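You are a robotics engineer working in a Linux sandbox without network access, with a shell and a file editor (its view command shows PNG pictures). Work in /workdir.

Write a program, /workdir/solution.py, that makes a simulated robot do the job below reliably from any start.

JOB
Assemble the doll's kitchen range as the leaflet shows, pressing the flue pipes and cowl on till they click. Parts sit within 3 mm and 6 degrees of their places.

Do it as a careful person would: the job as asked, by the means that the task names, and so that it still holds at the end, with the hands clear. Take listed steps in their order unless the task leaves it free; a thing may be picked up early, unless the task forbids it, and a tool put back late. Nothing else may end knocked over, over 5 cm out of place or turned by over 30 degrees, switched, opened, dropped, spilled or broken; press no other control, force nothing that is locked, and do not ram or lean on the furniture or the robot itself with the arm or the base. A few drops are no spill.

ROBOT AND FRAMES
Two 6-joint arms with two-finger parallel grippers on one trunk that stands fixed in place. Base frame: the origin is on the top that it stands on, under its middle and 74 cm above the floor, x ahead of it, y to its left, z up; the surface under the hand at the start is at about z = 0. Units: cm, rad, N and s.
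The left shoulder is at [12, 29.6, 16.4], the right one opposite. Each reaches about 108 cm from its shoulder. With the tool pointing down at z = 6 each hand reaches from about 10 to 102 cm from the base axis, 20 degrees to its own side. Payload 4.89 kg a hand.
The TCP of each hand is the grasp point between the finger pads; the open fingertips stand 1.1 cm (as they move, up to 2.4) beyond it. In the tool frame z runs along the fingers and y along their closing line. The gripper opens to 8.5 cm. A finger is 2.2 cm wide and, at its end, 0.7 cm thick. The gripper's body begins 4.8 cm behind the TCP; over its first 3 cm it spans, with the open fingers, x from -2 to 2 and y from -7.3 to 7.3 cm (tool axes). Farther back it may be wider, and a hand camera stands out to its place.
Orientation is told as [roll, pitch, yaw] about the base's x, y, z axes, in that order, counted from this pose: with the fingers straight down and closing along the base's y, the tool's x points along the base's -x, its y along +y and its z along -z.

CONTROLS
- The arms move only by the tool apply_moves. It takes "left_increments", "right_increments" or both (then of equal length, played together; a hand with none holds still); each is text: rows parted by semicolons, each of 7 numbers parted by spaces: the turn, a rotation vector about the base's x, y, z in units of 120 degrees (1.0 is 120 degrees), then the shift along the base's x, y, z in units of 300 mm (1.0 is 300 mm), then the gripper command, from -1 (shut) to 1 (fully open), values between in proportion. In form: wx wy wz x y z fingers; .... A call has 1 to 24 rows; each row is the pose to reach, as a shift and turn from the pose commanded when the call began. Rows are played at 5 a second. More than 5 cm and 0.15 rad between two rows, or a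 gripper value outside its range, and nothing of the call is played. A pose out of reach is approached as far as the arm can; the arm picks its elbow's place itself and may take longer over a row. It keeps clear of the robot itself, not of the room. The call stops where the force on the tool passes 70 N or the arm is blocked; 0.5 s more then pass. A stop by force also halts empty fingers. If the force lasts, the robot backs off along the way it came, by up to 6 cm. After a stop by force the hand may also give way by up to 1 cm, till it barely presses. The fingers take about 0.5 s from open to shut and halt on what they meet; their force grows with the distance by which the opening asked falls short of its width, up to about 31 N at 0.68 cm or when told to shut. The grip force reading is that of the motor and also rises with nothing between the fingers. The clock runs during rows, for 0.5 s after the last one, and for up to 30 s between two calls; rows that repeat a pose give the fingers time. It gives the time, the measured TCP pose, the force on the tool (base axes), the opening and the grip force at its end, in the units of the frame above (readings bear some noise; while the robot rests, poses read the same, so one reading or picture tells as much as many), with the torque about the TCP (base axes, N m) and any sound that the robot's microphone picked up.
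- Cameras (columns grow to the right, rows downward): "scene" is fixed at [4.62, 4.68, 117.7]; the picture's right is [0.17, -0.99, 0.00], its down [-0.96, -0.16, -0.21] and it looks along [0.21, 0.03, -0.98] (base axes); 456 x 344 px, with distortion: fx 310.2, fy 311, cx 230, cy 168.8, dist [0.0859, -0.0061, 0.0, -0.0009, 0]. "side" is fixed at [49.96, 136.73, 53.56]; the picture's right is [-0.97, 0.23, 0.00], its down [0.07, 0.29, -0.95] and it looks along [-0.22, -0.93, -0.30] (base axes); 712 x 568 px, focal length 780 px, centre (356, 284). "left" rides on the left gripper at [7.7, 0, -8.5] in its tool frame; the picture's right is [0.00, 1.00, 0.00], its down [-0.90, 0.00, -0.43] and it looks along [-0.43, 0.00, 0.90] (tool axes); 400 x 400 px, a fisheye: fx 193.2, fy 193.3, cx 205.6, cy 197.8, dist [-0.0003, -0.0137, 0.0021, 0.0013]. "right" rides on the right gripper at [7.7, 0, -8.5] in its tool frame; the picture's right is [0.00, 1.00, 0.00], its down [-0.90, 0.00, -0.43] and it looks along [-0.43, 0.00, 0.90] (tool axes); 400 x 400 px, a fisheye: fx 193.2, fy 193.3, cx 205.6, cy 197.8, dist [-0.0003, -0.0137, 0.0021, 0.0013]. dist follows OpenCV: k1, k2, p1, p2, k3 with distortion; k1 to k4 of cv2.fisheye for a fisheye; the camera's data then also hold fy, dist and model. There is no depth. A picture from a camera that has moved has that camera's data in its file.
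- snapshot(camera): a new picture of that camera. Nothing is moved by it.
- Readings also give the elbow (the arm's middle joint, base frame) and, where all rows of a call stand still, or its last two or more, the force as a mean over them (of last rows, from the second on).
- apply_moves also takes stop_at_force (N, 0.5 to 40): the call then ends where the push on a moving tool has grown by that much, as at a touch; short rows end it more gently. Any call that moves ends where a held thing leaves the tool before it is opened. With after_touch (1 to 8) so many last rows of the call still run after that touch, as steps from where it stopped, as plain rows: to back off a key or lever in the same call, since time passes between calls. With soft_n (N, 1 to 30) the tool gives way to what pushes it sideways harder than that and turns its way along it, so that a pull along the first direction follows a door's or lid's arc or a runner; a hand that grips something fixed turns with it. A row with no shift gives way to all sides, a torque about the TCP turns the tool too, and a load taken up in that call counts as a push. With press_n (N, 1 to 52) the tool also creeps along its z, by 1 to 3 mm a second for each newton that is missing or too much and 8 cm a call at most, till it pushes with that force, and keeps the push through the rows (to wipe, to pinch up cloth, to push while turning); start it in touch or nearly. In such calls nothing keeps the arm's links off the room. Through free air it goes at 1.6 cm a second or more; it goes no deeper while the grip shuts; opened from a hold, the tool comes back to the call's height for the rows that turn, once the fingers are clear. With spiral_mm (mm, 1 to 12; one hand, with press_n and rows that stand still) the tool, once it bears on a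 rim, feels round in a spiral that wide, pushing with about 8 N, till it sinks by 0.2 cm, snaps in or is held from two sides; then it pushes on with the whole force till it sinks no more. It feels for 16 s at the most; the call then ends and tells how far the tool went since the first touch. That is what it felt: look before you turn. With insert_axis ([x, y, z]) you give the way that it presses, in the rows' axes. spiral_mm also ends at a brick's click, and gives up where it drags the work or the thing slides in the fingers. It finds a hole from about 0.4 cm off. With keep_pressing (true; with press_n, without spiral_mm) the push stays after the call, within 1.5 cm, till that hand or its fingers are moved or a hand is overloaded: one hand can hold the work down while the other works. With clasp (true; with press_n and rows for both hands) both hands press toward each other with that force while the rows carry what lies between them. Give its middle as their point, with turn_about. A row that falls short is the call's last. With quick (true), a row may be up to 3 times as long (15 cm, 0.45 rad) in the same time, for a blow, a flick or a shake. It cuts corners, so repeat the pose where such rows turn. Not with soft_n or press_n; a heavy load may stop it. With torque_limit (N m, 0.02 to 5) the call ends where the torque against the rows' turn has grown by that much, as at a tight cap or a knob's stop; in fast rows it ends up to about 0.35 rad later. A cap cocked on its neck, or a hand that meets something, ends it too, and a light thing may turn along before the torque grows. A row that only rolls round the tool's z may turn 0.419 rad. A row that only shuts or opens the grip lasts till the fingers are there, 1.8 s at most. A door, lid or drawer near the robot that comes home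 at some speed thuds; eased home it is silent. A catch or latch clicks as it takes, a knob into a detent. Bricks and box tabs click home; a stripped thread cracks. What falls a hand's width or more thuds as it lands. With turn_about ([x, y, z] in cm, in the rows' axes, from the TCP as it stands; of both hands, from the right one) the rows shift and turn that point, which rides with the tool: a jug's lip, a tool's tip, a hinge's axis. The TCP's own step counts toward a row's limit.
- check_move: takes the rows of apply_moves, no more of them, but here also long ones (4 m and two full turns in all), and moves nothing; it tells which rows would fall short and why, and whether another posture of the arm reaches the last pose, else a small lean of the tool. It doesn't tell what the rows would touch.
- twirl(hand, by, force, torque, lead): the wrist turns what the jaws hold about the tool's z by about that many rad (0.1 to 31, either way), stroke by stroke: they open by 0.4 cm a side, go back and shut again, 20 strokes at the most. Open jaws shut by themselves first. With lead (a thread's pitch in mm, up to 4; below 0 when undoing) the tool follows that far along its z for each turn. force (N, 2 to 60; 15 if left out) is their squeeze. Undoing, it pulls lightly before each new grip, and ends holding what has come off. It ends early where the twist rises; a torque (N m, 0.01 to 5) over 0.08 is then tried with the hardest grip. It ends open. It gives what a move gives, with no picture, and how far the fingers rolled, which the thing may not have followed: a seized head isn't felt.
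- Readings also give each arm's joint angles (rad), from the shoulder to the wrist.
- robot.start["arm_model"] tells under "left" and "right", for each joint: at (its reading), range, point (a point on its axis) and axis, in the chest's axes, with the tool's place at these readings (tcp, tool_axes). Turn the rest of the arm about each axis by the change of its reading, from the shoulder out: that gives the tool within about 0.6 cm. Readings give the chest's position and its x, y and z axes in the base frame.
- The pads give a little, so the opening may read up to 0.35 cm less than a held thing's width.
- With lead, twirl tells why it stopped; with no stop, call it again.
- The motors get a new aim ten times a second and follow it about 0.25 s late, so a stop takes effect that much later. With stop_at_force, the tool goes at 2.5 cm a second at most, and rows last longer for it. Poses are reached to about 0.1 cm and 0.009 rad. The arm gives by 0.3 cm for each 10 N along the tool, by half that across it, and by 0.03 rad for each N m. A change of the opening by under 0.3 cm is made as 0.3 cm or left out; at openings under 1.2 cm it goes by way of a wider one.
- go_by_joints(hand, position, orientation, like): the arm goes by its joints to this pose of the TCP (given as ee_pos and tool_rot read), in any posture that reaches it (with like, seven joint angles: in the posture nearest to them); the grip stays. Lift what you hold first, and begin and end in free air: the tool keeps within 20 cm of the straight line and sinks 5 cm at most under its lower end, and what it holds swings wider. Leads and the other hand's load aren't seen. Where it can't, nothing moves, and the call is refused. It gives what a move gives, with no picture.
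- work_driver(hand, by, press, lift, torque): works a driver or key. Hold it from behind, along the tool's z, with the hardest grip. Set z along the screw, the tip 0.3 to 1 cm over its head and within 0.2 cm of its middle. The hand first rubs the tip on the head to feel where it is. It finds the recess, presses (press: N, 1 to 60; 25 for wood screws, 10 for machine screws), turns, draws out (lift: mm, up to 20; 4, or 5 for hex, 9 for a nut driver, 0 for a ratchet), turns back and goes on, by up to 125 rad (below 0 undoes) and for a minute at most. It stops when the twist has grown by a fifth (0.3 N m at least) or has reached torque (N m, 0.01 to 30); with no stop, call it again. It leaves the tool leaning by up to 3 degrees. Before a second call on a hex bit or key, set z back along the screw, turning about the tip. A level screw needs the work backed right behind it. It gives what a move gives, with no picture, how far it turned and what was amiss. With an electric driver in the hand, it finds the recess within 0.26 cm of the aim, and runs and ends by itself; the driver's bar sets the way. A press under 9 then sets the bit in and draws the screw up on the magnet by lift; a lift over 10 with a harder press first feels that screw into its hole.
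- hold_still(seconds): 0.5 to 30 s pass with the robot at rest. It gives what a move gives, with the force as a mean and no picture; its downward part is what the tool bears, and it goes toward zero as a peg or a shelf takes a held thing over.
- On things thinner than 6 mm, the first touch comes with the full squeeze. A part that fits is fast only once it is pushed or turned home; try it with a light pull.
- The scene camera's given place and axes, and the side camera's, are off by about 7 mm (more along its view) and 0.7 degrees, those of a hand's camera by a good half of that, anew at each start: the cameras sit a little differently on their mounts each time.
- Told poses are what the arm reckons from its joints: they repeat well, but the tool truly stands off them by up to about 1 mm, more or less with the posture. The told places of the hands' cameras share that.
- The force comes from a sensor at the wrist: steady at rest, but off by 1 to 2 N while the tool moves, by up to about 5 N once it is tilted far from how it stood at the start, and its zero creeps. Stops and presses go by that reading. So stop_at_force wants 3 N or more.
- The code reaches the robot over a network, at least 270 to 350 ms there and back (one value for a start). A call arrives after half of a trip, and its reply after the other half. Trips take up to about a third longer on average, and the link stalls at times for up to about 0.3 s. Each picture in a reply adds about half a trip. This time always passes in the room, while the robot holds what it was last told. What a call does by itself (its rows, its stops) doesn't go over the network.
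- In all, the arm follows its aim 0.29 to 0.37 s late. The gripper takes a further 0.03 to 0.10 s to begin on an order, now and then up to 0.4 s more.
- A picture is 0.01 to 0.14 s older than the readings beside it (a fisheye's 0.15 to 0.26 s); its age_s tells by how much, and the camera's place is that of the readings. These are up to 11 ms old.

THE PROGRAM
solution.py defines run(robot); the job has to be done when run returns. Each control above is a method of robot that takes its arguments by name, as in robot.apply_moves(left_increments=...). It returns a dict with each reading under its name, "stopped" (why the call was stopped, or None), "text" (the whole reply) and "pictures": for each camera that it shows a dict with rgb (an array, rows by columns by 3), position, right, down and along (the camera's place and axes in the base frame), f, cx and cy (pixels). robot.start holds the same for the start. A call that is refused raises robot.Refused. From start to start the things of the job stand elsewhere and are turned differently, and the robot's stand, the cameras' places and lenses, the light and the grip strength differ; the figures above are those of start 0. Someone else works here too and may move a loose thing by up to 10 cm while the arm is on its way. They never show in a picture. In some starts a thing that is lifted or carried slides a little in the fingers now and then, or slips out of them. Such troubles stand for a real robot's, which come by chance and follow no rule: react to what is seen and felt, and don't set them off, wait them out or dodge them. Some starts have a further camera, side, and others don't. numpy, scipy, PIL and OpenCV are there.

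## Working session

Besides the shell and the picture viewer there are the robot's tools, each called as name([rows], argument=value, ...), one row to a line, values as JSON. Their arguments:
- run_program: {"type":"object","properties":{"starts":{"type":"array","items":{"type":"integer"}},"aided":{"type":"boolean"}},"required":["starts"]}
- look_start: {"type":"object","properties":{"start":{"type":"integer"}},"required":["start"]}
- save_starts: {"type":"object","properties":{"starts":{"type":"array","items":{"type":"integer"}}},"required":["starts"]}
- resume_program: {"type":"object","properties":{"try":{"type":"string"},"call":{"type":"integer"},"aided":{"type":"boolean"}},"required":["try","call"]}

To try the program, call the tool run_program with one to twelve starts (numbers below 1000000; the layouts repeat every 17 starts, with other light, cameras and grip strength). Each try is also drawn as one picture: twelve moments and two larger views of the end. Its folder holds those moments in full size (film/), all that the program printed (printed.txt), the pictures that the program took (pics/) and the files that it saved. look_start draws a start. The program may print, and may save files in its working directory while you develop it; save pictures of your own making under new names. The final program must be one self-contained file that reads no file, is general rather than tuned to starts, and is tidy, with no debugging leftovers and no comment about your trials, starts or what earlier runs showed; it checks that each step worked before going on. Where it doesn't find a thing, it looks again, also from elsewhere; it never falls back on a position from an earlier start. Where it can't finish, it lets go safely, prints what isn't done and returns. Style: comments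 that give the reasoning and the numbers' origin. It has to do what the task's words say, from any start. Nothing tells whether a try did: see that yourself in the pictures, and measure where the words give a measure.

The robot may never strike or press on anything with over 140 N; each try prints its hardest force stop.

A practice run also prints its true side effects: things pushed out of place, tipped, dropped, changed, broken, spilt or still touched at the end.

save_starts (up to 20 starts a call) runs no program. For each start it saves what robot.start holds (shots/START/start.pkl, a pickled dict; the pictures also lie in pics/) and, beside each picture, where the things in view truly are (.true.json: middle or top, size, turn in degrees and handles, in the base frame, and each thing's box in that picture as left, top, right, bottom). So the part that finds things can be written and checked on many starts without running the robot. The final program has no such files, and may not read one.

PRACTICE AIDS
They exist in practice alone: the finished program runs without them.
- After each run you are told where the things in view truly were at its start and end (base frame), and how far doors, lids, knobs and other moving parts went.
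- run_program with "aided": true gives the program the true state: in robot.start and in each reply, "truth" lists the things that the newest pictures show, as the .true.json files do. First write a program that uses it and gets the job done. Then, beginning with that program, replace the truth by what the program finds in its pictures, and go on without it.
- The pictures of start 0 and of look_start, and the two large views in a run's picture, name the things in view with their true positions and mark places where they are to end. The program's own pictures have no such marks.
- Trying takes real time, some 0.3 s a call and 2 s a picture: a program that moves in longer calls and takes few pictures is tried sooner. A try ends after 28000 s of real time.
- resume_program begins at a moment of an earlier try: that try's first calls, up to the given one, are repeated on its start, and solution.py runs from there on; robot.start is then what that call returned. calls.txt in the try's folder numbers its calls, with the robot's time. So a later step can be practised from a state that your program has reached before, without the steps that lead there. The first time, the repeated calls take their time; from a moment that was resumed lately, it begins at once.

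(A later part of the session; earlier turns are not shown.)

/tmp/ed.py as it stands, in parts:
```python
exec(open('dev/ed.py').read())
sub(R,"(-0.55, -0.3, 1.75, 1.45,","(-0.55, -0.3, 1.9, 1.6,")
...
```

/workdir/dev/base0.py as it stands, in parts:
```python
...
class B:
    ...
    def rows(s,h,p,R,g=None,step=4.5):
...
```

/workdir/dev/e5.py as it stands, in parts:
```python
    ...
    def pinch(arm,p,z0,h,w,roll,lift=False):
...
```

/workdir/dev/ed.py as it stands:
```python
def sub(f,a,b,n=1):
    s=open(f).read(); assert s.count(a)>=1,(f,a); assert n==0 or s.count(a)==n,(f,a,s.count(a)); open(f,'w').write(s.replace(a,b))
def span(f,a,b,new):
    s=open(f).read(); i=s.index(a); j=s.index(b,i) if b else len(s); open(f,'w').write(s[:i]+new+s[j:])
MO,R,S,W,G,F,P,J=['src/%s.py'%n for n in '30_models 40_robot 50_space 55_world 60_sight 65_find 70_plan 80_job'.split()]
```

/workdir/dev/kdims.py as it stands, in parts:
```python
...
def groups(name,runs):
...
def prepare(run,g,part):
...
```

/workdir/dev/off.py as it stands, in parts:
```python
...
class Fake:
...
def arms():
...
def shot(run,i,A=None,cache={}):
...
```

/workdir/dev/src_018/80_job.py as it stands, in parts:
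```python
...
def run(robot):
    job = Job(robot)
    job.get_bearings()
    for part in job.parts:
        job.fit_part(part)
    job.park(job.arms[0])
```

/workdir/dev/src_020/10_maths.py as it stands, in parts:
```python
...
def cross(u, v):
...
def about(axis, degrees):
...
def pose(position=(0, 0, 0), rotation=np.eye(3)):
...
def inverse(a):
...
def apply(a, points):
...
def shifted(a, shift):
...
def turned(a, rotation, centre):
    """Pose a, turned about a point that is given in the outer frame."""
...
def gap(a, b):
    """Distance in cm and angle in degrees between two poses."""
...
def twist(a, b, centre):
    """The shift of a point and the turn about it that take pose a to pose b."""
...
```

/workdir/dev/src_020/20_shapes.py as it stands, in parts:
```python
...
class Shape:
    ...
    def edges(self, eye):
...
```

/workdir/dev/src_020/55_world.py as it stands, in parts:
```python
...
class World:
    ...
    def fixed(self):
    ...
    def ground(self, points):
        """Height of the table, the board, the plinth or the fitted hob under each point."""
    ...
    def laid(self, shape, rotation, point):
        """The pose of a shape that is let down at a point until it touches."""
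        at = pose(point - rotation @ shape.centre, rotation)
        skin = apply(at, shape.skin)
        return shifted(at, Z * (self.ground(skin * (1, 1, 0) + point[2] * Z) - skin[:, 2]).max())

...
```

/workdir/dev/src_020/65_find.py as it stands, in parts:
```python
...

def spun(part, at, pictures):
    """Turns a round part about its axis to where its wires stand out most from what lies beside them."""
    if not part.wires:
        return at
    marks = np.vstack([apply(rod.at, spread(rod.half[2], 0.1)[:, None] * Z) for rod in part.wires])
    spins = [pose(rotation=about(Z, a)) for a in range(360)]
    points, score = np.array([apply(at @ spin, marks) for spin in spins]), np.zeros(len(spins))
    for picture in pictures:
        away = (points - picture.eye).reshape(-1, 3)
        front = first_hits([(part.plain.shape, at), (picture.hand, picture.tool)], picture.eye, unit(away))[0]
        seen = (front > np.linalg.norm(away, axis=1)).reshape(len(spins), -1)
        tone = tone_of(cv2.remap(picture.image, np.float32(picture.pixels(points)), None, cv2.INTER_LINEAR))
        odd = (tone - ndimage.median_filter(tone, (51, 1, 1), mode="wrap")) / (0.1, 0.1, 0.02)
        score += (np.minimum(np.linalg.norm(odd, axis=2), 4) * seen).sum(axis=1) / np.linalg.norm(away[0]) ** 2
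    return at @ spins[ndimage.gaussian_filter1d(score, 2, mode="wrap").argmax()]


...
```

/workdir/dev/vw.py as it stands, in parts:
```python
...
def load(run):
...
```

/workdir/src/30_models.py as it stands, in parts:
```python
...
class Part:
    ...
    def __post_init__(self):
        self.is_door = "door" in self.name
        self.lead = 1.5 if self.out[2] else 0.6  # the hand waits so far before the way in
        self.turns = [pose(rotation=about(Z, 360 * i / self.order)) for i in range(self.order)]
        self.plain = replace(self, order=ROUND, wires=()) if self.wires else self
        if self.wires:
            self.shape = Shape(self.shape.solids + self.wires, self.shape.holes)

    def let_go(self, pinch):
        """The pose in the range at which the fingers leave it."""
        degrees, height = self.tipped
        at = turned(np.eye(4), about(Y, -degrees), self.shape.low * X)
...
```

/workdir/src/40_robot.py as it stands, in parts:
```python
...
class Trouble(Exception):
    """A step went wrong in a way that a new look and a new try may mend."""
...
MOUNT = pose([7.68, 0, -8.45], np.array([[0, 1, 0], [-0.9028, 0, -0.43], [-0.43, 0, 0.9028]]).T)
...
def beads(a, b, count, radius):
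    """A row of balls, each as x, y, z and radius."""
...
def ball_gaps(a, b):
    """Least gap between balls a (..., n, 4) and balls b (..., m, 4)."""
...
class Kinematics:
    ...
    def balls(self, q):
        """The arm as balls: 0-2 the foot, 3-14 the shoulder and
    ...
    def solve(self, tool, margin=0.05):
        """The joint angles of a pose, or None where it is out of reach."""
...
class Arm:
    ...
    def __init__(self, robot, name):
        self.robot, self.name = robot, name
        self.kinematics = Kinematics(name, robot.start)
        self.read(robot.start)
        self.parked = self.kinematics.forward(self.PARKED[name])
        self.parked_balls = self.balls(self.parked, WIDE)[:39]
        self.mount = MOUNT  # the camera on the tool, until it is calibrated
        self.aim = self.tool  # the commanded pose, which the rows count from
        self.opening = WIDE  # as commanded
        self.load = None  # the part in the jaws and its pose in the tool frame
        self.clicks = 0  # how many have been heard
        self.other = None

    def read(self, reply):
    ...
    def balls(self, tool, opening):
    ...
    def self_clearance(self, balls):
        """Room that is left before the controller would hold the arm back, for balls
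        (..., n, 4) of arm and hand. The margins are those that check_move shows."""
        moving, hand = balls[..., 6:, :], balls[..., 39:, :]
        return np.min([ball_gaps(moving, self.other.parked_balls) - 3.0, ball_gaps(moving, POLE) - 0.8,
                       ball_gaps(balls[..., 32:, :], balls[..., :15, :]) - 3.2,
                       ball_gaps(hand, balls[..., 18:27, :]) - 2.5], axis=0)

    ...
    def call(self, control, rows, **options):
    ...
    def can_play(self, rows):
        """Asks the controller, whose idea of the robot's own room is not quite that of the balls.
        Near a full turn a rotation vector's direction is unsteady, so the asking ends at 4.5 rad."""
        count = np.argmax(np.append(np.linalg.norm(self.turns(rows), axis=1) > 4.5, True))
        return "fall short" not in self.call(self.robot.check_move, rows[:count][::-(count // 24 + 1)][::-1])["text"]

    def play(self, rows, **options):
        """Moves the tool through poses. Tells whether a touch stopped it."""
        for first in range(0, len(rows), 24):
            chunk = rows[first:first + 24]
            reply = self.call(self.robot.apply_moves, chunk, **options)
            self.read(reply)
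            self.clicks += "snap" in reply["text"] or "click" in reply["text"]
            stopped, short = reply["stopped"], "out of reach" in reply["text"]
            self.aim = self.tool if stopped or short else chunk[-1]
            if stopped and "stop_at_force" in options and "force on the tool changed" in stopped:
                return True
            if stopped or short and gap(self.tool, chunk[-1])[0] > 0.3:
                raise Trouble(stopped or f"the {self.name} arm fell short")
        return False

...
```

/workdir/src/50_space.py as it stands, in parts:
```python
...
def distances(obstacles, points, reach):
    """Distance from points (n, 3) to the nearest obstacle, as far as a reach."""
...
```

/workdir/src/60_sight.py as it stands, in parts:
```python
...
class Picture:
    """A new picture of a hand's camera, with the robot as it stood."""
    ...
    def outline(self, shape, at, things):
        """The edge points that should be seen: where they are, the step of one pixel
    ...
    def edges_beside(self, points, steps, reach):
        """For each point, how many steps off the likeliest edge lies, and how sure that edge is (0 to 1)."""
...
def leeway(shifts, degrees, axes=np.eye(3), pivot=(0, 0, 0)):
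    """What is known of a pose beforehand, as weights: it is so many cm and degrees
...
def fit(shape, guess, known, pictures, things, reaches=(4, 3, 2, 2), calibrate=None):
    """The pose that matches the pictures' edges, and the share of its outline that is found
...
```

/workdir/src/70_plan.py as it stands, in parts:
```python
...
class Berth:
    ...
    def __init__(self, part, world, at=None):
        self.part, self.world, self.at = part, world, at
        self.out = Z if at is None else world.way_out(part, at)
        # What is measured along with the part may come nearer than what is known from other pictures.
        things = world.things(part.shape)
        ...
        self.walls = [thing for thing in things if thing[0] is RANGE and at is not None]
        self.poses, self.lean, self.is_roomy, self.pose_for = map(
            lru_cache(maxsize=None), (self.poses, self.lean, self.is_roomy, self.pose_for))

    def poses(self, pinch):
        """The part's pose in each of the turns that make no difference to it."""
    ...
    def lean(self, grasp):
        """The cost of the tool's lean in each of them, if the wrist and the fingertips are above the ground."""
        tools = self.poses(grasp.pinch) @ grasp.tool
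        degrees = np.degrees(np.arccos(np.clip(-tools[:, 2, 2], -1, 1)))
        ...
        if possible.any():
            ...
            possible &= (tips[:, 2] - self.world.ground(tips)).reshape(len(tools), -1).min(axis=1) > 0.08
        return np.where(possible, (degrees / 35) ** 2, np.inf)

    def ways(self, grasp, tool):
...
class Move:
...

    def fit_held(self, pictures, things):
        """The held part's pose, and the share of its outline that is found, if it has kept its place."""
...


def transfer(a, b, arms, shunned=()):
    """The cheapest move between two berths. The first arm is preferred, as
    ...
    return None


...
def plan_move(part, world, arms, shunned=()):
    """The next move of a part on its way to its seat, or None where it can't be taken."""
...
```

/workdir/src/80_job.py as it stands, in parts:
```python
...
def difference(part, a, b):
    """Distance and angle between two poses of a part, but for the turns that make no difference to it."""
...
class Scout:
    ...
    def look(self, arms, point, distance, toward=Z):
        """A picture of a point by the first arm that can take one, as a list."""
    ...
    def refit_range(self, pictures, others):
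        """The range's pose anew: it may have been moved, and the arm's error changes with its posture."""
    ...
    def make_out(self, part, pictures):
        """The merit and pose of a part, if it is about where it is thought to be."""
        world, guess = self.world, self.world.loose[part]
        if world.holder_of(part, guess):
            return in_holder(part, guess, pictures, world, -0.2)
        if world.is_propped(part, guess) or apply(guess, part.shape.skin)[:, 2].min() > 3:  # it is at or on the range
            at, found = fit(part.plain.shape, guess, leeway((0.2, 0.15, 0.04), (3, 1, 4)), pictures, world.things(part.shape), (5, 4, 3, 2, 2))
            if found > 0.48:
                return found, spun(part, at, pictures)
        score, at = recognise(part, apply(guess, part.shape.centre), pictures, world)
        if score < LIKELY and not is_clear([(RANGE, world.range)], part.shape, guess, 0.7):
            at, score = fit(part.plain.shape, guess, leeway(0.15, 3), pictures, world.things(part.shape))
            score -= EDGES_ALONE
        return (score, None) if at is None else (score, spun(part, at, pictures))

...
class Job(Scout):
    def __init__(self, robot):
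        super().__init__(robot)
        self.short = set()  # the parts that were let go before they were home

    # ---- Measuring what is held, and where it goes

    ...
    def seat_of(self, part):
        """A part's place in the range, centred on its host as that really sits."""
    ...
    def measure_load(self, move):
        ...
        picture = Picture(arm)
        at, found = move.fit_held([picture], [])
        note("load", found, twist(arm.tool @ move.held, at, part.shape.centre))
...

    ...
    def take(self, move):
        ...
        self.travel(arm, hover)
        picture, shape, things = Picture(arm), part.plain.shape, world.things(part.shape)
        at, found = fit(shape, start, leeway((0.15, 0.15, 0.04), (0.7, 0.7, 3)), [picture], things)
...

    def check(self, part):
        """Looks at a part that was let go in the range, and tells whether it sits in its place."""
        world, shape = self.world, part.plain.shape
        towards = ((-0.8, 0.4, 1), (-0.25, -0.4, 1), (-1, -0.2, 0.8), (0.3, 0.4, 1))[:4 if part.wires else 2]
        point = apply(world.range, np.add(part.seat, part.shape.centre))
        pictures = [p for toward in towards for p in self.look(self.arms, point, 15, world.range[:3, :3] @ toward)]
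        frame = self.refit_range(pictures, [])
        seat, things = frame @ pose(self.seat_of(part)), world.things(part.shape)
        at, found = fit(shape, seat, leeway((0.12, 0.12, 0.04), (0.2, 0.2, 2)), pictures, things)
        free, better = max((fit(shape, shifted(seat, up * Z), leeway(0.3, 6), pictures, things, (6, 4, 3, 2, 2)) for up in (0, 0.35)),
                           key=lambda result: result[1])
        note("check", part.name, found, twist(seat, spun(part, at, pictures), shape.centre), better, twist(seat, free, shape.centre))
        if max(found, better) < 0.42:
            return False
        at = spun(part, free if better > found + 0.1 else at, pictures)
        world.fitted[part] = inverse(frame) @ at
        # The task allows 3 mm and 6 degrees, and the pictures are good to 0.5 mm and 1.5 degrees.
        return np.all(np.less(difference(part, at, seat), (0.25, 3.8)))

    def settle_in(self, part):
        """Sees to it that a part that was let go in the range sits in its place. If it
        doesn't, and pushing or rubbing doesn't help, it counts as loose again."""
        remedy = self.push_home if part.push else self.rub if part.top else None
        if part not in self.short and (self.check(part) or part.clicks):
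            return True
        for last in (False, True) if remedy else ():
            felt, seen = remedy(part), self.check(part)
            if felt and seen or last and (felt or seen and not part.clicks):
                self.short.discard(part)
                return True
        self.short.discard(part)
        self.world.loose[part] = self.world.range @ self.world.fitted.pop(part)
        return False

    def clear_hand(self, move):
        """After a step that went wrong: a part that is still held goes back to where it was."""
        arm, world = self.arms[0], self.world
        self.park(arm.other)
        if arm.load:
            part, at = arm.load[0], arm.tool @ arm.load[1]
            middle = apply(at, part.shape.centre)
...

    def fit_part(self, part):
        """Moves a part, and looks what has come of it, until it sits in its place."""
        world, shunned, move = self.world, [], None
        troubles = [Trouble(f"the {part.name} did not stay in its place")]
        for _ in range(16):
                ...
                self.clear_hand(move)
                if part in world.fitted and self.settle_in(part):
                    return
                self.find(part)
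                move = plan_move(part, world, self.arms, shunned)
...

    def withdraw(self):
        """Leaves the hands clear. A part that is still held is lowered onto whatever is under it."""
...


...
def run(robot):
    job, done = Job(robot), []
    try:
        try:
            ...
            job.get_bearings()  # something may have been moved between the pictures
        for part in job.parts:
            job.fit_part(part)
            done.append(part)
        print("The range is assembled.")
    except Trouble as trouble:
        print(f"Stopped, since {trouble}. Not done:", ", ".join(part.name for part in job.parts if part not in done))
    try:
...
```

```bash
cd /workdir; cat > /tmp/e.py <<'EOF'
exec(open('dev/ed.py').read())
sub(MO,'''        if self.wires:
            self.shape = Shape(self.shape.solids + self.wires, self.shape.holes)
''','''        if self.wires:
            self.shape = Shape(self.shape.solids + self.wires, self.shape.holes)
        # What is measured once the turn is known. A wire under 2 mm is too thin to show two edges.
        self.has_thick_wires = any(rod.radius > 0.1 for rod in self.wires)
        self.figure = self.shape if self.has_thick_wires else self.plain.shape
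''')
sub(F,'def spun(part, at, pictures):\n    """Turns a round part about its axis to where its wires stand out most from what lies beside them."""',
 'def spun(part, at, pictures, things):\n    """Turns a round part about its axis to where its wires stand out most from what lies\n    beside them. The kettle is nearly a ball, so its bow and spout then tell its tilt as well."""')
sub(F,'''    return at @ spins[ndimage.gaussian_filter1d(score, 2, mode="wrap").argmax()]
''','''    at = at @ spins[ndimage.gaussian_filter1d(score, 2, mode="wrap").argmax()]
    if part.has_thick_wires:
        at = fit(part.figure, at, leeway((0.2, 0.2, 0.1), (4, 4, 2)), pictures, things, (6, 4, 3, 2, 2))[0]
    return at


def creases_found(shape, at, pictures, things):
    found = []
    for picture in pictures:
        points, steps, plain = picture.outline(shape, at, things)
        if np.count_nonzero(plain == 0):
            misses, sure = picture.edges_beside(points[plain == 0], steps[plain == 0], 2)
            found += list(sure * np.exp(-0.5 * misses ** 2))
    return np.mean(found) if found else 1.0
''')
sub(F,'''    skin = apply(at, shape.skin)
    lies =''','''    if usual and part.name == "ash pan":  # only the creases of its hollow tell its top from its bottom
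        paint *= min(1, creases_found(shape, at, pictures, world.things(shape)) / 0.55)
    skin = apply(at, shape.skin)
    lies =''')
span(P,'''    def fit_held(self''','def transfer(','''    def fit_held(self, picture, things):
        """The held part's pose, and the share of its outline that is found. It may swing about
        the pads' closing line, and a round one may have been turned about its axis as they shut."""
        part, guess = self.grasp.part, self.arm.tool @ self.held
        lever = guess[:3, :3] @ (self.grasp.pinch.point - part.figure.centre)
        known = leeway((0.05, 0.02, 0.05), (0.3, 1.5, 5 if part.has_thick_wires else 0.3), self.arm.tool[:3, :3], lever)
        return fit(part.figure, guess, known, [picture], things, (4, 3, 2, 2) if part.has_thick_wires else (3, 2, 2))


''')
sub(P,'''        self.poses, self.lean, self.is_roomy''','''        self.flue = [(other.shape, world.range @ place) for other, place in world.fitted.items() if other.clicks]
        self.poses, self.lean, self.is_roomy''')
sub(P,'''        """The cost of the tool's lean in each of them, if the wrist and the fingertips are above the ground."""''',
'''        """The cost of the tool's lean in each of them, if the wrist and the fingertips
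        are above the ground. It costs more where the flue would be in the camera's way."""''')
sub(P,'''        return np.where(possible, (degrees / 35) ** 2, np.inf)
''','''        cost = np.where(possible, (degrees / 35) ** 2, np.inf)
        if possible.any() and self.flue and not self.part.clicks:
            middle, eyes = apply(self.poses(grasp.pinch)[0], self.part.shape.centre), (tools @ MOUNT)[:, :3, 3] + 2 * Z
            sights = middle + np.linspace(0.2, 1, 12)[:, None, None] * (eyes - middle)
            cost += 2 * (1.5 - distances(self.flue, sights.reshape(-1, 3), 1.5).reshape(12, -1).min(axis=0))
        return cost
''')
sub(J,'''            if found > 0.48:
                return found, spun(part, at, pictures)''','''            if found > 0.48:
                return found, spun(part, at, pictures, things)''')
sub(J,'''        world, guess = self.world, self.world.loose[part]
''','''        world, guess, things = self.world, self.world.loose[part], self.world.things(part.shape)
''')
sub(J,'(3, 1, 4)), pictures, world.things(part.shape), (5, 4, 3, 2, 2))','(3, 1, 4)), pictures, things, (5, 4, 3, 2, 2))')
sub(J,'leeway(0.15, 3), pictures, world.things(part.shape))','leeway(0.15, 3), pictures, things)')
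sub(J,'(score, spun(part, at, pictures))','(score, spun(part, at, pictures, things))')
sub(J,'move.fit_held([picture], [])','move.fit_held(picture, self.world.fixed())')
sub(J,'picture, shape, things = Picture(arm), part.plain.shape, world.things(part.shape)','picture, shape, things = Picture(arm), part.figure, world.things(part.shape)')
sub(R,'''        return "fall short" not in self.call(self.robot.check_move, rows[:count][::-(count // 24 + 1)][::-1])["text"]
''','''        calls = (count + 23) // 24  # a call takes 24 rows, but they may be far apart
        return all("fall short" not in self.call(self.robot.check_move, rows[first:count:calls])["text"] for first in range(calls))
''')
sub(R,'''        self.clicks = 0  # how many have been heard
''','''        self.clicks = 0  # how many have been heard
        self.caution = 0  # more room that is left to the robot itself, once the controller has held the arm back
''')
sub(R,'''ball_gaps(hand, balls[..., 18:27, :]) - 2.5], axis=0)''','''ball_gaps(hand, balls[..., 18:27, :]) - 2.5], axis=0) - self.caution''')
sub(R,'''            if stopped or short and gap(self.tool, chunk[-1])[0] > 0.3:
                raise Trouble(stopped or f"the {self.name} arm fell short")
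''','''            if stopped:
                raise Trouble(stopped)
            if short and gap(self.tool, chunk[-1])[0] > 0.3:
                self.caution = min(2, self.caution + 1)
                raise Trouble(f"the {self.name} arm fell short")
''')
span(J,'    def check(self, part):','    def clear_hand(','''    def check(self, part):
        """Looks at a part that was let go in the range. Tells whether it sits in its place, or None if it isn't about there."""
        world, shape = self.world, part.plain.shape
        towards = ((-0.8, 0.4, 1), (-0.25, -0.4, 1), (-1, -0.2, 0.8), (0.3, 0.4, 1))[:4 if part.wires else 2]
        point = apply(world.range, np.add(part.seat, part.shape.centre))
        pictures = [p for toward in towards for p in self.look(self.arms, point, 15, world.range[:3, :3] @ toward)]
        frame = self.refit_range(pictures, [])
        seat, things = frame @ pose(self.seat_of(part)), world.things(part.shape)
        at, found = fit(shape, seat, leeway((0.12, 0.12, 0.04), (0.2, 0.2, 2)), pictures, things)
        guesses = [seat, shifted(seat, 0.35 * Z)]
        if part.host and not part.clicks:  # a foot may stand on the rim of its hole with one side
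            guesses += [shifted(turned(seat, about(cross(side, Z), 15), seat[:3, 3]), 0.25 * (Z + side)) for side in (X, -X, Y, -Y)]
        free, better = max((fit(shape, guess, leeway(0.3, 6), pictures, things, (6, 4, 3, 2, 2)) for guess in guesses),
                           key=lambda result: result[1])
        at = spun(part, free if better > found + 0.1 else at, pictures, things)
        note("check", part.name, found, better, twist(seat, at, shape.centre))
        if max(found, better) < 0.42:
            return None
        world.fitted[part] = inverse(frame) @ at
        # The task allows 3 mm and 6 degrees, and the pictures are good to 0.5 mm and 1.5 degrees.
        return bool(np.all(np.less(difference(part, at, seat), (0.25, 3.8))))

    def settle_in(self, part, in_doubt):
        """Sees to it that a part that was let go in the range sits in its place. If it
        doesn't, and pushing or rubbing doesn't help, it counts as loose again."""
        remedy = self.push_home if part.push else self.rub if part.top else None
        seen = self.check(part) if in_doubt or part not in self.short else False
        if part not in self.short and (seen or part.clicks):
            return True
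        for last in (False, True) if remedy else ():
            if seen is None and in_doubt:  # the fingers would go blindly at whatever is there
                break
            felt, seen = remedy(part), self.check(part)
            if felt and seen or last and (felt or seen and not part.clicks):
                self.short.discard(part)
                return True
            in_doubt = not felt
        self.short.discard(part)
        self.world.loose[part] = self.world.range @ self.world.fitted.pop(part)
        return False

''')
sub(J,'''        """Moves a part, and looks what has come of it, until it sits in its place."""
        world, shunned, move = self.world, [], None
''','''        """Moves a part, and looks what has come of it, until it sits in its place. Tells whether all went smoothly."""
        world, shunned, move = self.world, [], None
''')
sub(J,'''                if part in world.fitted and self.settle_in(part):
                    return
''','''                if part in world.fitted and self.settle_in(part, len(troubles) > 1):
                    return len(troubles) == 1
''')
sub(J,'''    def withdraw(self):''','''    def assemble(self):
        for part in self.parts:
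            if not self.fit_part(part):  # a fall or a knock may have shifted what stands free on the hob
                hosts = [each.host for each in self.world.fitted]
                for each in list(self.world.fitted):
                    if each.host and not each.clicks and each.name not in hosts and each is not part:
                        self.done.remove(each)
                        self.fit_part(each)
                        self.done.append(each)
            self.done.append(part)

    def withdraw(self):''')
sub(J,'''        self.short = set()  # the parts that were let go before they were home
''','''        self.short = set()  # the parts that were let go before they were home
        self.done = []
''')
sub(J,'''    job, done = Job(robot), []
''','''    job = Job(robot)
''')
sub(J,'''        for part in job.parts:
            job.fit_part(part)
            done.append(part)
''','''        job.assemble()
''')
sub(J,'if part not in done))','if part not in job.done))')
EOF
python3 /tmp/e.py; grep -n "def turned\|def about\|def shifted" -A4 src/10_maths.py
cat > dev/t_check.py <<'EOF'
# t_check.py part...: Job.check on saved pictures against the truth
exec(open('dev/kdims.py').read().split("if __name__")[0])
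runs=[d[14:] for d in sorted(glob.glob('/workdir/runs/%s_*'%os.environ.get('R','020')))]
def fm(v): return '[%5.2f %5.2f %5.2f|%5.1f %5.1f %5.1f]'%(*v[:3],*np.degrees(v[3:]))
def note(*a):
    if a[0]=='check': global last; last='%.2f %.2f %s'%(a[2],a[3],fm(a[4]))
for name in sys.argv[1:]:
  part=PARTS[name]
  for run,g in groups(part.name,runs):
    ps,W,fr,seat,t=prepare(run,g[:4 if part.wires else 2],part); J=Job(Fake()); J.world=W; it=iter(ps); J.look=lambda *a: [p for p in [next(it,None)] if p]
    try: r=J.check(part)
    except Trouble as e: r=e
    print(name,run[1:3],run[9:],g[0],'yaw %4d tilt %2d'%((t['yaw']+180)%180-90,t['tilt']),last,r,flush=True)
EOF
(./py dev/t_check.py lid kettle > /tmp/k.txt &  ./py dev/t_check.py pot cover > /tmp/p.txt; wait); cat /tmp/k.txt /tmp/p.txt
```

```text
34:def about(axis, degrees):
35-    return turn(unit(axis) * np.radians(degrees))
36-
37-
38-def turn_vector(matrix):
--
56:def shifted(a, shift):
57-    return pose(a[:3, 3] + shift, a[:3, :3])
58-
59-
60:def turned(a, rotation, centre):
61-    """Pose a, turned about a point that is given in the outer frame."""
62-    return pose(centre + rotation @ (a[:3, 3] - centre), rotation @ a[:3, :3])
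63-
64-
lid 20 51 161 yaw   29 tilt 20 0.62 0.81 [-0.10 -0.04  0.38|  0.8 -19.6   2.6] False
lid 20 52 139 yaw  -72 tilt  0 0.81 0.81 [-0.04  0.02  0.00| -0.0  -0.1   0.0] True
lid 20 54 186 yaw   14 tilt  0 0.79 0.80 [-0.08  0.01  0.05| -0.0  -0.2   0.0] True
lid 20 58 202 yaw  -82 tilt  0 0.74 0.74 [-0.21  0.06  0.08| -0.1  -0.1   0.0] True
lid 20 59 153 yaw   45 tilt  0 0.81 0.82 [-0.03 -0.03  0.03| -0.0  -0.1   0.0] True
lid 20 61 270 yaw  -53 tilt 75 0.26 0.41 [-0.12  0.25  0.57| -1.6  27.2   0.2] None
lid 20 64 169 yaw  -62 tilt  0 0.81 0.81 [-0.02 -0.03  0.03|  0.1  -0.1   0.0] True
lid 20 67 363 yaw  -75 tilt 101 0.33 0.39 [-0.13 -0.11  0.01| -0.0  -0.0  -0.0] None
lid 20 70 205 yaw  -43 tilt  0 0.76 0.76 [-0.16  0.04  0.07|  0.0  -0.1   0.0] True
lid 20 74 176 yaw   52 tilt  0 0.79 0.79 [-0.08  0.02  0.04| -0.0  -0.2  -0.0] True
lid 20 77 173 yaw  -44 tilt  0 0.79 0.79 [-0.09 -0.02  0.04|  0.0  -0.2  -0.0] True
kettle 20 51 133 yaw    1 tilt  0 0.66 0.67 [-0.09  0.14  0.01| -1.0   1.0   0.9] True
kettle 20 52 129 yaw    0 tilt  0 0.71 0.72 [ 0.01  0.09 -0.02| -0.6   0.5   0.6] True
kettle 20 54 155 yaw    0 tilt  0 0.77 0.77 [-0.08 -0.15 -0.02| -0.2   0.7   0.6] True
kettle 20 58 192 yaw   -1 tilt  0 0.62 0.60 [-0.07  0.03  0.09| -0.9   0.2  -1.0] True
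kettle 20 59 145 yaw    0 tilt  0 0.77 0.77 [ 0.00 -0.03 -0.05| -0.2   0.2   0.5] True
kettle 20 61 176 yaw   -4 tilt  0 0.73 0.74 [-0.23  0.09  0.04| -0.6   0.4   0.2] True
kettle 20 61 217 yaw   52 tilt 113 0.35 0.38 [-0.09 -0.03  0.02|  3.2 -14.0 -155.8] None
kettle 20 64 151 yaw   -7 tilt  0 0.75 0.74 [-0.07  0.04 -0.06| -0.5   0.6  -6.8] False
kettle 20 64 161 yaw    0 tilt  0 0.75 0.76 [-0.07  0.01 -0.05| -0.4   0.7  -0.4] True
kettle 20 67 158 yaw    1 tilt  0 0.67 0.69 [ 0.05 -0.02  0.02| -0.6   0.5   1.4] True
kettle 20 67 309 yaw   75 tilt 129 0.36 0.38 [-0.13  0.12 -0.20| -2.4   2.2 -132.4] None
kettle 20 70 158 yaw    8 tilt  0 0.68 0.68 [-0.03  0.02  0.02| -0.4   0.4   7.6] False
kettle 20 70 189 yaw    2 tilt 10 0.72 0.73 [-0.08  0.00  0.23|  6.9  -6.4   0.5] False
kettle 20 74 168 yaw   -1 tilt  0 0.68 0.69 [-0.02  0.05 -0.01| -0.4   0.6  -0.5] True
kettle 20 77 152 yaw    1 tilt  0 0.64 0.68 [-0.15 -0.09  0.00| -0.4   0.6   0.6] True
kettle 20 77 165 yaw    0 tilt  0 0.64 0.65 [-0.05 -0.14 -0.03| -0.7   0.4   0.1] True
pot 20 51 107 yaw    5 tilt  0 0.75 0.76 [ 0.06  0.05  0.04| -0.0  -0.1 -174.0] False
pot 20 51 117 yaw    2 tilt  0 0.66 0.68 [ 0.06  0.08  0.05| -0.0  -0.0   3.0] True
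pot 20 52 113 yaw   -2 tilt  0 0.70 0.71 [-0.05  0.00  0.03|  0.0   0.0 178.0] True
pot 20 54 119 yaw    0 tilt  0 0.76 0.76 [-0.02 -0.10  0.04|  0.2  -0.1 179.0] True
pot 20 58 145 yaw   -7 tilt  0 0.60 0.60 [ 0.06  0.08  0.08|  0.0   0.3 174.0] False
pot 20 58 176 yaw   -2 tilt  0 0.65 0.66 [-0.07 -0.03  0.10|  0.4  -0.0 179.0] True
pot 20 59 129 yaw   -1 tilt  0 0.77 0.78 [ 0.05 -0.01  0.06|  0.2  -0.1 179.0] True
pot 20 61 141 yaw   -2 tilt  0 0.67 0.68 [ 0.04  0.07  0.06| -0.1  -0.1   2.0] True
pot 20 64 135 yaw    3 tilt  0 0.71 0.71 [ 0.04  0.03  0.03|  0.1   0.0   2.0] True
pot 20 67 115 yaw    8 tilt  0 0.71 0.71 [ 0.13 -0.07  0.04| -0.1   0.0   9.0] False
pot 20 67 139 yaw   -1 tilt  0 0.67 0.67 [ 0.01 -0.08  0.05|  0.1   0.3 179.0] True
pot 20 70 142 yaw    1 tilt  0 0.70 0.69 [-0.03  0.01  0.06| -0.1  -0.0   0.0] True
pot 20 74 141 yaw    5 tilt  0 0.67 0.68 [ 0.13  0.07  0.05| -0.1   0.0   6.0] False
pot 20 74 152 yaw    0 tilt  0 0.59 0.59 [ 0.08  0.03  0.06| -0.1  -0.0   0.0] True
pot 20 77 135 yaw    0 tilt  0 0.72 0.73 [-0.09 -0.13  0.05| -0.1  -0.1   0.0] True
cover 20 51 125 yaw   65 tilt  0 0.88 0.89 [ 0.05  0.14  0.01|  0.0  -0.1  -0.0] True
cover 20 52 121 yaw    2 tilt  0 0.88 0.89 [-0.05 -0.00  0.03| -0.0   0.0   0.0] True
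cover 20 54 127 yaw  -26 tilt  0 0.89 0.91 [ 0.02 -0.08  0.04| -0.1   0.0   0.0] True
cover 20 58 184 yaw  -46 tilt  0 0.81 0.86 [ 0.07 -0.04  0.09| -0.1  -0.2  -0.0] True
cover 20 59 137 yaw   26 tilt  0 0.89 0.90 [ 0.02  0.01  0.02|  0.0  -0.0  -0.0] True
cover 20 61 149 yaw   51 tilt  0 0.87 0.88 [-0.06 -0.02  0.06| -0.0  -0.0   0.0] True
cover 20 64 143 yaw   -7 tilt  0 0.89 0.90 [-0.02  0.06  0.01|  0.0   0.0  -0.0] True
cover 20 67 150 yaw   71 tilt  0 0.81 0.83 [-0.00 -0.08  0.07|  0.0  -0.0   0.0] True
cover 20 70 150 yaw   30 tilt  0 0.87 0.88 [ 0.03 -0.10  0.07| -0.0  -0.0   0.0] True
cover 20 74 160 yaw  -38 tilt  0 0.86 0.87 [-0.08  0.01  0.03| -0.0  -0.0   0.0] True
cover 20 77 143 yaw   68 tilt  0 0.88 0.89 [-0.12  0.04  0.05|  0.1  -0.1  -0.0] True
```

```bash
cd /workdir; cat > /tmp/t.py <<'EOF'
exec(open('dev/off.py').read())
runs=[d[14:] for d in sorted(glob.glob('/workdir/runs/020_*'))]
for name in sys.argv[1:]:
  part=PARTS[name]
  for run in runs[:-1]:
    D=load(run)
    i=next((i for i,d in enumerate(D) if d['tag'].startswith('take') and name in d['loose'] and i+1<len(D) and D[i+1]['load'] and D[i+1]['load'][0]==name),None)
    if i is None: continue
    A=arms(); p=shot(run,i,A,{run:D}); W=p.W; a=A[D[i]['hand']]; a.joints=a.kinematics.solve(a.tool); t=time.time()
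    m=plan_move(part,W,[a,a.other]); tool=W.range@m.end@m.grasp.tool; eye=(tool@MOUNT)[:3,3]+2*Z; c=apply(W.range@m.end,part.shape.centre)
    fl=[(o.shape,W.range@at) for o,at in W.fitted.items() if o.clicks]
    print(name,run[9:],m.arm.name,m.final,'cost %.2f'%m.cost,'eye',(eye-c).round(1),'clear %.1f'%distances(fl,beads(c,eye,20,0)[:,:3],3).min(),'closing %d'%np.degrees(np.arctan2(*m.grasp.pinch.axis[1::-1])),'%.1fs'%(time.time()-t),flush=True)
EOF
(./py /tmp/t.py pot cover > /tmp/k.txt 2>&1 &  ./py /tmp/t.py kettle lid > /tmp/p.txt 2>&1; wait); cat /tmp/k.txt /tmp/p.txt;  ./py dev/t_crease.py "ash pan" | grep -A9 "start61\|start64\|start59" | grep "tilt" | cut -c1-80
```

```text
pot 51 right True cost 0.35 eye [-10.    0.   10.3] clear 1.9 closing 90 0.5s
pot 52 right True cost 0.35 eye [ 4.8 -0.  14.3] clear -0.3 closing 90 0.4s
pot 54 right False cost 4.37 eye [ 1.3  4.9 14.4] clear 3.0 closing -59 51.0s
pot 58 right True cost 0.65 eye [ 4.2  2.4 14.3] clear 0.2 closing -59 0.8s
pot 59 right True cost 1.46 eye [-11.7   0.    7.4] clear 1.8 closing 90 3.3s
pot 61 right True cost 0.64 eye [-9.  -4.4 10.3] clear 1.8 closing -59 0.9s
pot 64 right True cost 0.36 eye [ 4.8  0.  14.3] clear -0.3 closing 90 0.5s
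pot 67 right True cost 0.85 eye [-11.7   0.1   7.4] clear 1.8 closing 90 1.0s
pot 70 right False cost 3.29 eye [ 0.   1.7 15.1] clear 3.0 closing 0 53.5s
pot 74 right True cost 0.34 eye [ 4.8 -0.  14.3] clear -0.3 closing 90 0.4s
pot 77 right True cost 0.35 eye [ 4.8 -0.  14.3] clear -0.3 closing 90 0.4s
cover 51 right True cost 0.65 eye [-2.4 -4.1 14.6] clear 1.5 closing 90 1.1s
cover 52 right True cost 0.00 eye [-2.  -7.4 12.7] clear 1.2 closing 90 0.1s
cover 54 right True cost 0.64 eye [ 2.7  9.7 10.6] clear 3.0 closing 90 0.9s
cover 58 left True cost 2.07 eye [ 1.  -1.7 15.6] clear 1.3 closing 90 4.2s
cover 59 right True cost 0.00 eye [-2.  -7.4 12.7] clear 1.2 closing 90 0.1s
cover 61 right True cost 0.00 eye [-0.5 -7.7 12.7] clear 0.8 closing 90 0.2s
cover 64 right True cost 0.60 eye [ 0.   8.2 12.9] clear 3.0 closing 90 0.9s
cover 67 right False cost 4.22 eye [ 1.3  4.7 14.8] clear 3.0 closing 90 21.6s
cover 70 right True cost 0.60 eye [ 0.   8.2 12.9] clear 3.0 closing 90 0.7s
cover 74 right True cost 0.65 eye [-2.4 -4.1 14.6] clear 1.4 closing 90 3.0s
cover 77 right True cost 0.66 eye [-2.4 -4.1 14.6] clear 1.5 closing 90 1.2s
kettle 51 left True cost 0.68 eye [-0.  -9.7  9.2] clear 3.0 closing 0 0.3s
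kettle 52 right True cost 0.96 eye [-5.1 -8.3  9.2] clear 3.0 closing -29 0.4s
kettle 54 right True cost 0.67 eye [-0.  -9.7  9.2] clear 3.0 closing 0 0.2s
kettle 58 left True cost 0.66 eye [-0.  -9.7  9.2] clear 3.0 closing 0 0.2s
kettle 59 right True cost 1.67 eye [-2.4  4.5 13.5] clear 1.5 closing 29 0.9s
kettle 61 right True cost 0.99 eye [-2.1  4.6 13.2] clear 1.5 closing 29 0.3s
kettle 64 right True cost 0.66 eye [-0.  -9.7  9.2] clear 3.0 closing 0 0.2s
kettle 67 right True cost 0.00 eye [ 0.   8.1 11.3] clear 0.8 closing 0 0.2s
kettle 70 right True cost 0.69 eye [-0.  -9.7  9.2] clear 3.0 closing 0 0.2s
kettle 74 right True cost 0.64 eye [-0.  -9.7  9.2] clear 3.0 closing 0 0.2s
kettle 77 right True cost 0.65 eye [ 0.  -9.7  9.2] clear 3.0 closing 0 0.2s
lid 51 left True cost 0.60 eye [-8.2  0.  13. ] clear 1.9 closing 90 0.3s
lid 52 right True cost 2.45 eye [-11.3   0.    8.3] clear 1.8 closing 90 5.1s
lid 54 right True cost 0.60 eye [-8.2  0.  13. ] clear 1.8 closing 90 0.2s
lid 58 right True cost 2.73 eye [-11.3  -0.    8.3] clear 1.9 closing 90 6.2s
lid 59 right True cost 1.36 eye [-8.8 -5.1 10.9] clear 1.9 closing 90 2.8s
lid 61 left True cost 1.30 eye [-8.4  0.3 13.2] clear 1.9 closing 90 0.5s
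lid 64 right True cost 1.36 eye [-9.8 -2.6 10.9] clear 1.8 closing 90 0.8s
lid 67 right True cost 1.36 eye [ 4.   2.4 14.9] clear 0.3 closing 90 1.6s
lid 70 left True cost 0.60 eye [-8.2 -0.  13. ] clear 1.9 closing 90 0.3s
lid 74 right True cost 1.42 eye [-8.8 -5.1 10.9] clear 1.8 closing 90 0.3s
lid 77 right True cost 2.76 eye [-11.3  -0.    8.3] clear 1.9 closing 90 5.7s
  p64 tilt 0/1  merit 0.46 cr 0.64 (0.50) | flipped 173 merit 0.57 cr 0.69 (0.15
  p67 tilt 0/0  merit 0.69 cr 0.52 (0.46) | flipped 173 merit 0.66 cr 0.56 (0.13
  p64 tilt 0/173  merit 0.52 cr 0.69 (0.22) | flipped 1 merit 0.61 cr 0.62 (0.41
  p65 tilt 0/0  merit 0.70 cr 0.52 (0.54) | flipped 173 merit 0.63 cr 0.61 (0.24
  p66 tilt 0/0  merit 0.72 cr 0.54 (0.55) | flipped 174 merit 0.58 cr 0.77 (0.18
  p71 tilt 175/2  merit 0.28 cr 0.23 (0.51) | flipped 173 merit 0.57 cr 0.81 (0.
  p73 tilt 175/3  merit 0.28 cr 0.23 (0.51) | flipped 174 merit 0.52 cr 0.40 (0.
  p74 tilt 175/1  merit 0.40 cr 0.31 (0.49) | flipped 174 merit 0.69 cr 0.74 (0.
  p86 tilt 180/1  merit 0.00 cr 0.50 (0.24) | flipped 173 merit 0.00 cr -1.00 (0
  p52 tilt 0/0  merit 0.67 cr 0.54 (0.52) | flipped 175 merit 0.65 cr 0.77 (0.15
  p55 tilt 0/0  merit 0.72 cr 0.62 (0.43) | flipped 168 merit 0.62 cr 0.70 (0.07
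  p60 tilt 175/173  merit 0.60 cr 0.88 (0.27) | flipped 4 merit 0.52 cr 0.43 (0.
  p63 tilt 90/89  merit 0.57 cr 0.57 (0.31) | flipped 91 merit 0.37 cr 0.39 (0.2
  p49 tilt 0/1  merit 0.72 cr 0.53 (0.46) | flipped 174 merit 0.60 cr 0.58 (0.13
  p57 tilt 0/1  merit 0.67 cr 0.66 (0.47) | flipped 173 merit 0.53 cr 0.63 (0.25
```

```bash
cd /workdir; ls; wc -l src/*.py; cat dev/sub.py; cat dev/log.py
```

```text
__pycache__
dev
pics
py
runs
shots
solution.py
src
start0
    92 src/10_maths.py
   172 src/20_shapes.py
   195 src/30_models.py
   262 src/40_robot.py
   192 src/50_space.py
   135 src/55_world.py
   164 src/60_sight.py
   286 src/65_find.py
   220 src/70_plan.py
   568 src/80_job.py
  2286 total
SUBSETS={n:() for n in (51,52,54,58,59,61,64,67,70,74,77,80)}
SECOND_LOOKS=(0,2,5,9)

# ---- development only
import pickle,time,re,traceback
_S=dict(job=None,shots=[],truth={},t=0)
def _f(v):
    if isinstance(v,(bool,np.bool_,str)) or v is None: return str(v)
    if isinstance(v,np.ndarray) and v.shape==(6,): return '[%.2f %.2f %.2f|%.1f %.1f %.1f]'%(*v[:3],*np.degrees(v[3:]))
    if isinstance(v,(tuple,list,np.ndarray)): return '('+' '.join(_f(x) for x in v)+')'
    return '%.2f'%v if isinstance(v,(float,np.floating)) else str(v)
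def note(*a): print('%4d p%d c%d'%(_S['t'],len(_S['shots'])-1,_S.get('calls',0)),' '.join(_f(v) for v in a),flush=True,file=_L)
_L=open('log.txt','w'); _T=open('trace.txt','w')
def trace(m): print(_S['t'],_f(m),file=_T,flush=True)
class _Robot:
    def __init__(s,r): s.r=r; s.start=r.start; s.Refused=r.Refused
    def apply_moves(s,**k):
        r=s.r.apply_moves(**k); _S['t']=r['time']; _S['calls']=_S.get('calls',0)+1
        l=[l for l in r['text'].split('\n') if re.search('sound|click|heard|thud',l)]
        if l: note('SOUND',l)
        if 'out of reach' in r['text']: note('SHORT',[l for l in r['text'].split('\n') if 'out of reach' in l])
        if r['stopped'] and 'force on the tool changed' not in r['stopped']: note('STOP',r['stopped'])
        return r
    def check_move(s,**k):
        r=s.r.check_move(**k); _S['calls']=_S.get('calls',0)+1
        if 'fall short' in r['text']: note('CANNOT',r['text'][:200].replace('\n',' '))
        return r
    def snapshot(s,camera):
        r=s.r.snapshot(camera=camera); _S['last']=r; _S['calls']=_S.get('calls',0)+1
        for t in r.get('truth') or []: _S['truth'][t['name']]=t
        return r
_P=open('shots.pkl','wb')
_init=Picture.__init__
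def _picture(self,arm):
    _init(self,arm); j=_S['job']; w=j.world; d=dict(_S['last']['pictures'][arm.name]); d['png']=cv2.imencode('.png',d.pop('rgb'))[1]
    d.update(tag=traceback.extract_stack()[-2].name+'<'+'<'.join(f.name for f in traceback.extract_stack()[-3:-6:-1]),hand=arm.name,tool=arm.tool,width=arm.width,truth=dict(_S['truth']),mount=arm.mount,range=w.range,board=w.board,other=(arm.other.tool,arm.other.width,arm.other.load and (arm.other.load[0].name,arm.other.load[1])),
             loose={p.name:a for p,a in w.loose.items()},fitted={p.name:a for p,a in w.fitted.items()},load=arm.load and (arm.load[0].name,arm.load[1]))
    _S['shots'].append(d); pickle.dump(d,_P); _P.flush()
    N={'grate':'fire grate','coal':'glowing coal heap','fire door':'fire door panel','oven door':'oven door panel','hob':'hob plate','cover':'hotplate cover','pot':'stew pot','lid':'stew pot lid','kettle':'tiny kettle','long pipe':'long flue pipe','brass pipe':'brass flue pipe','cowl':'flue cowl'}
    now={t['name']:t for t in _S['last'].get('truth') or []}
    if arm.load and N.get(arm.load[0].name,arm.load[0].name) in now:
        p=arm.load[0]; t=now[N.get(p.name,p.name)]; at=arm.tool@arm.load[1]
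        note('   TRUTH held',np.array(t['centre'])-apply(at,p.shape.centre),'tool',(np.array(t['centre'])-apply(at,p.shape.centre))@arm.tool[:3,:3],'tilt',t['tilt'],int(round(angle(at[:3,2],Z))))
    if 'check' in d['tag'] and w.fitted and 'check' in _S['shots'][-2]['tag']:
        p=list(w.fitted)[-1]; t=now.get(N.get(p.name,p.name))
        if t: note('   TRUTH seat',np.array(t['centre'])-apply(w.range,np.add(p.seat,p.shape.centre)),'yaw',t['yaw'],'tilt',t['tilt'])
Picture.__init__=_picture
_jinit=Job.__init__
def _job(self,robot): _jinit(self,robot); _S['job']=self
Job.__init__=_job
_run=run
def _quick(robot,names):
    job=Job(robot); job.get_bearings(); note('found',[p.name for p in job.parts if p not in job.world.loose])
    for p in job.parts:
        if names and p.name not in names or p.host and p.host not in [q.name for q in job.world.fitted]: continue
        t=_S['t']
        try: job.fit_part(p); note('DONE',p.name,_S['t']-t)
        except Exception as e:
            note('FAILED',p.name,repr(e) if isinstance(e,Trouble) else traceback.format_exc()); print('FAILED',p.name,repr(e)[:100])
            if job.arms[0].load: break
    job.withdraw()
def run(robot):
    import os
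    n=int(os.getcwd().split('start')[1].split('_')[0]) if 'start' in os.getcwd() else -1
    try: _quick(_Robot(robot),SUBSETS[n]) if n in SUBSETS else _run(_Robot(robot))
    except Exception: print(traceback.format_exc()[-600:]); note(traceback.format_exc())
    finally: note('end; cpu',time.process_time())
```

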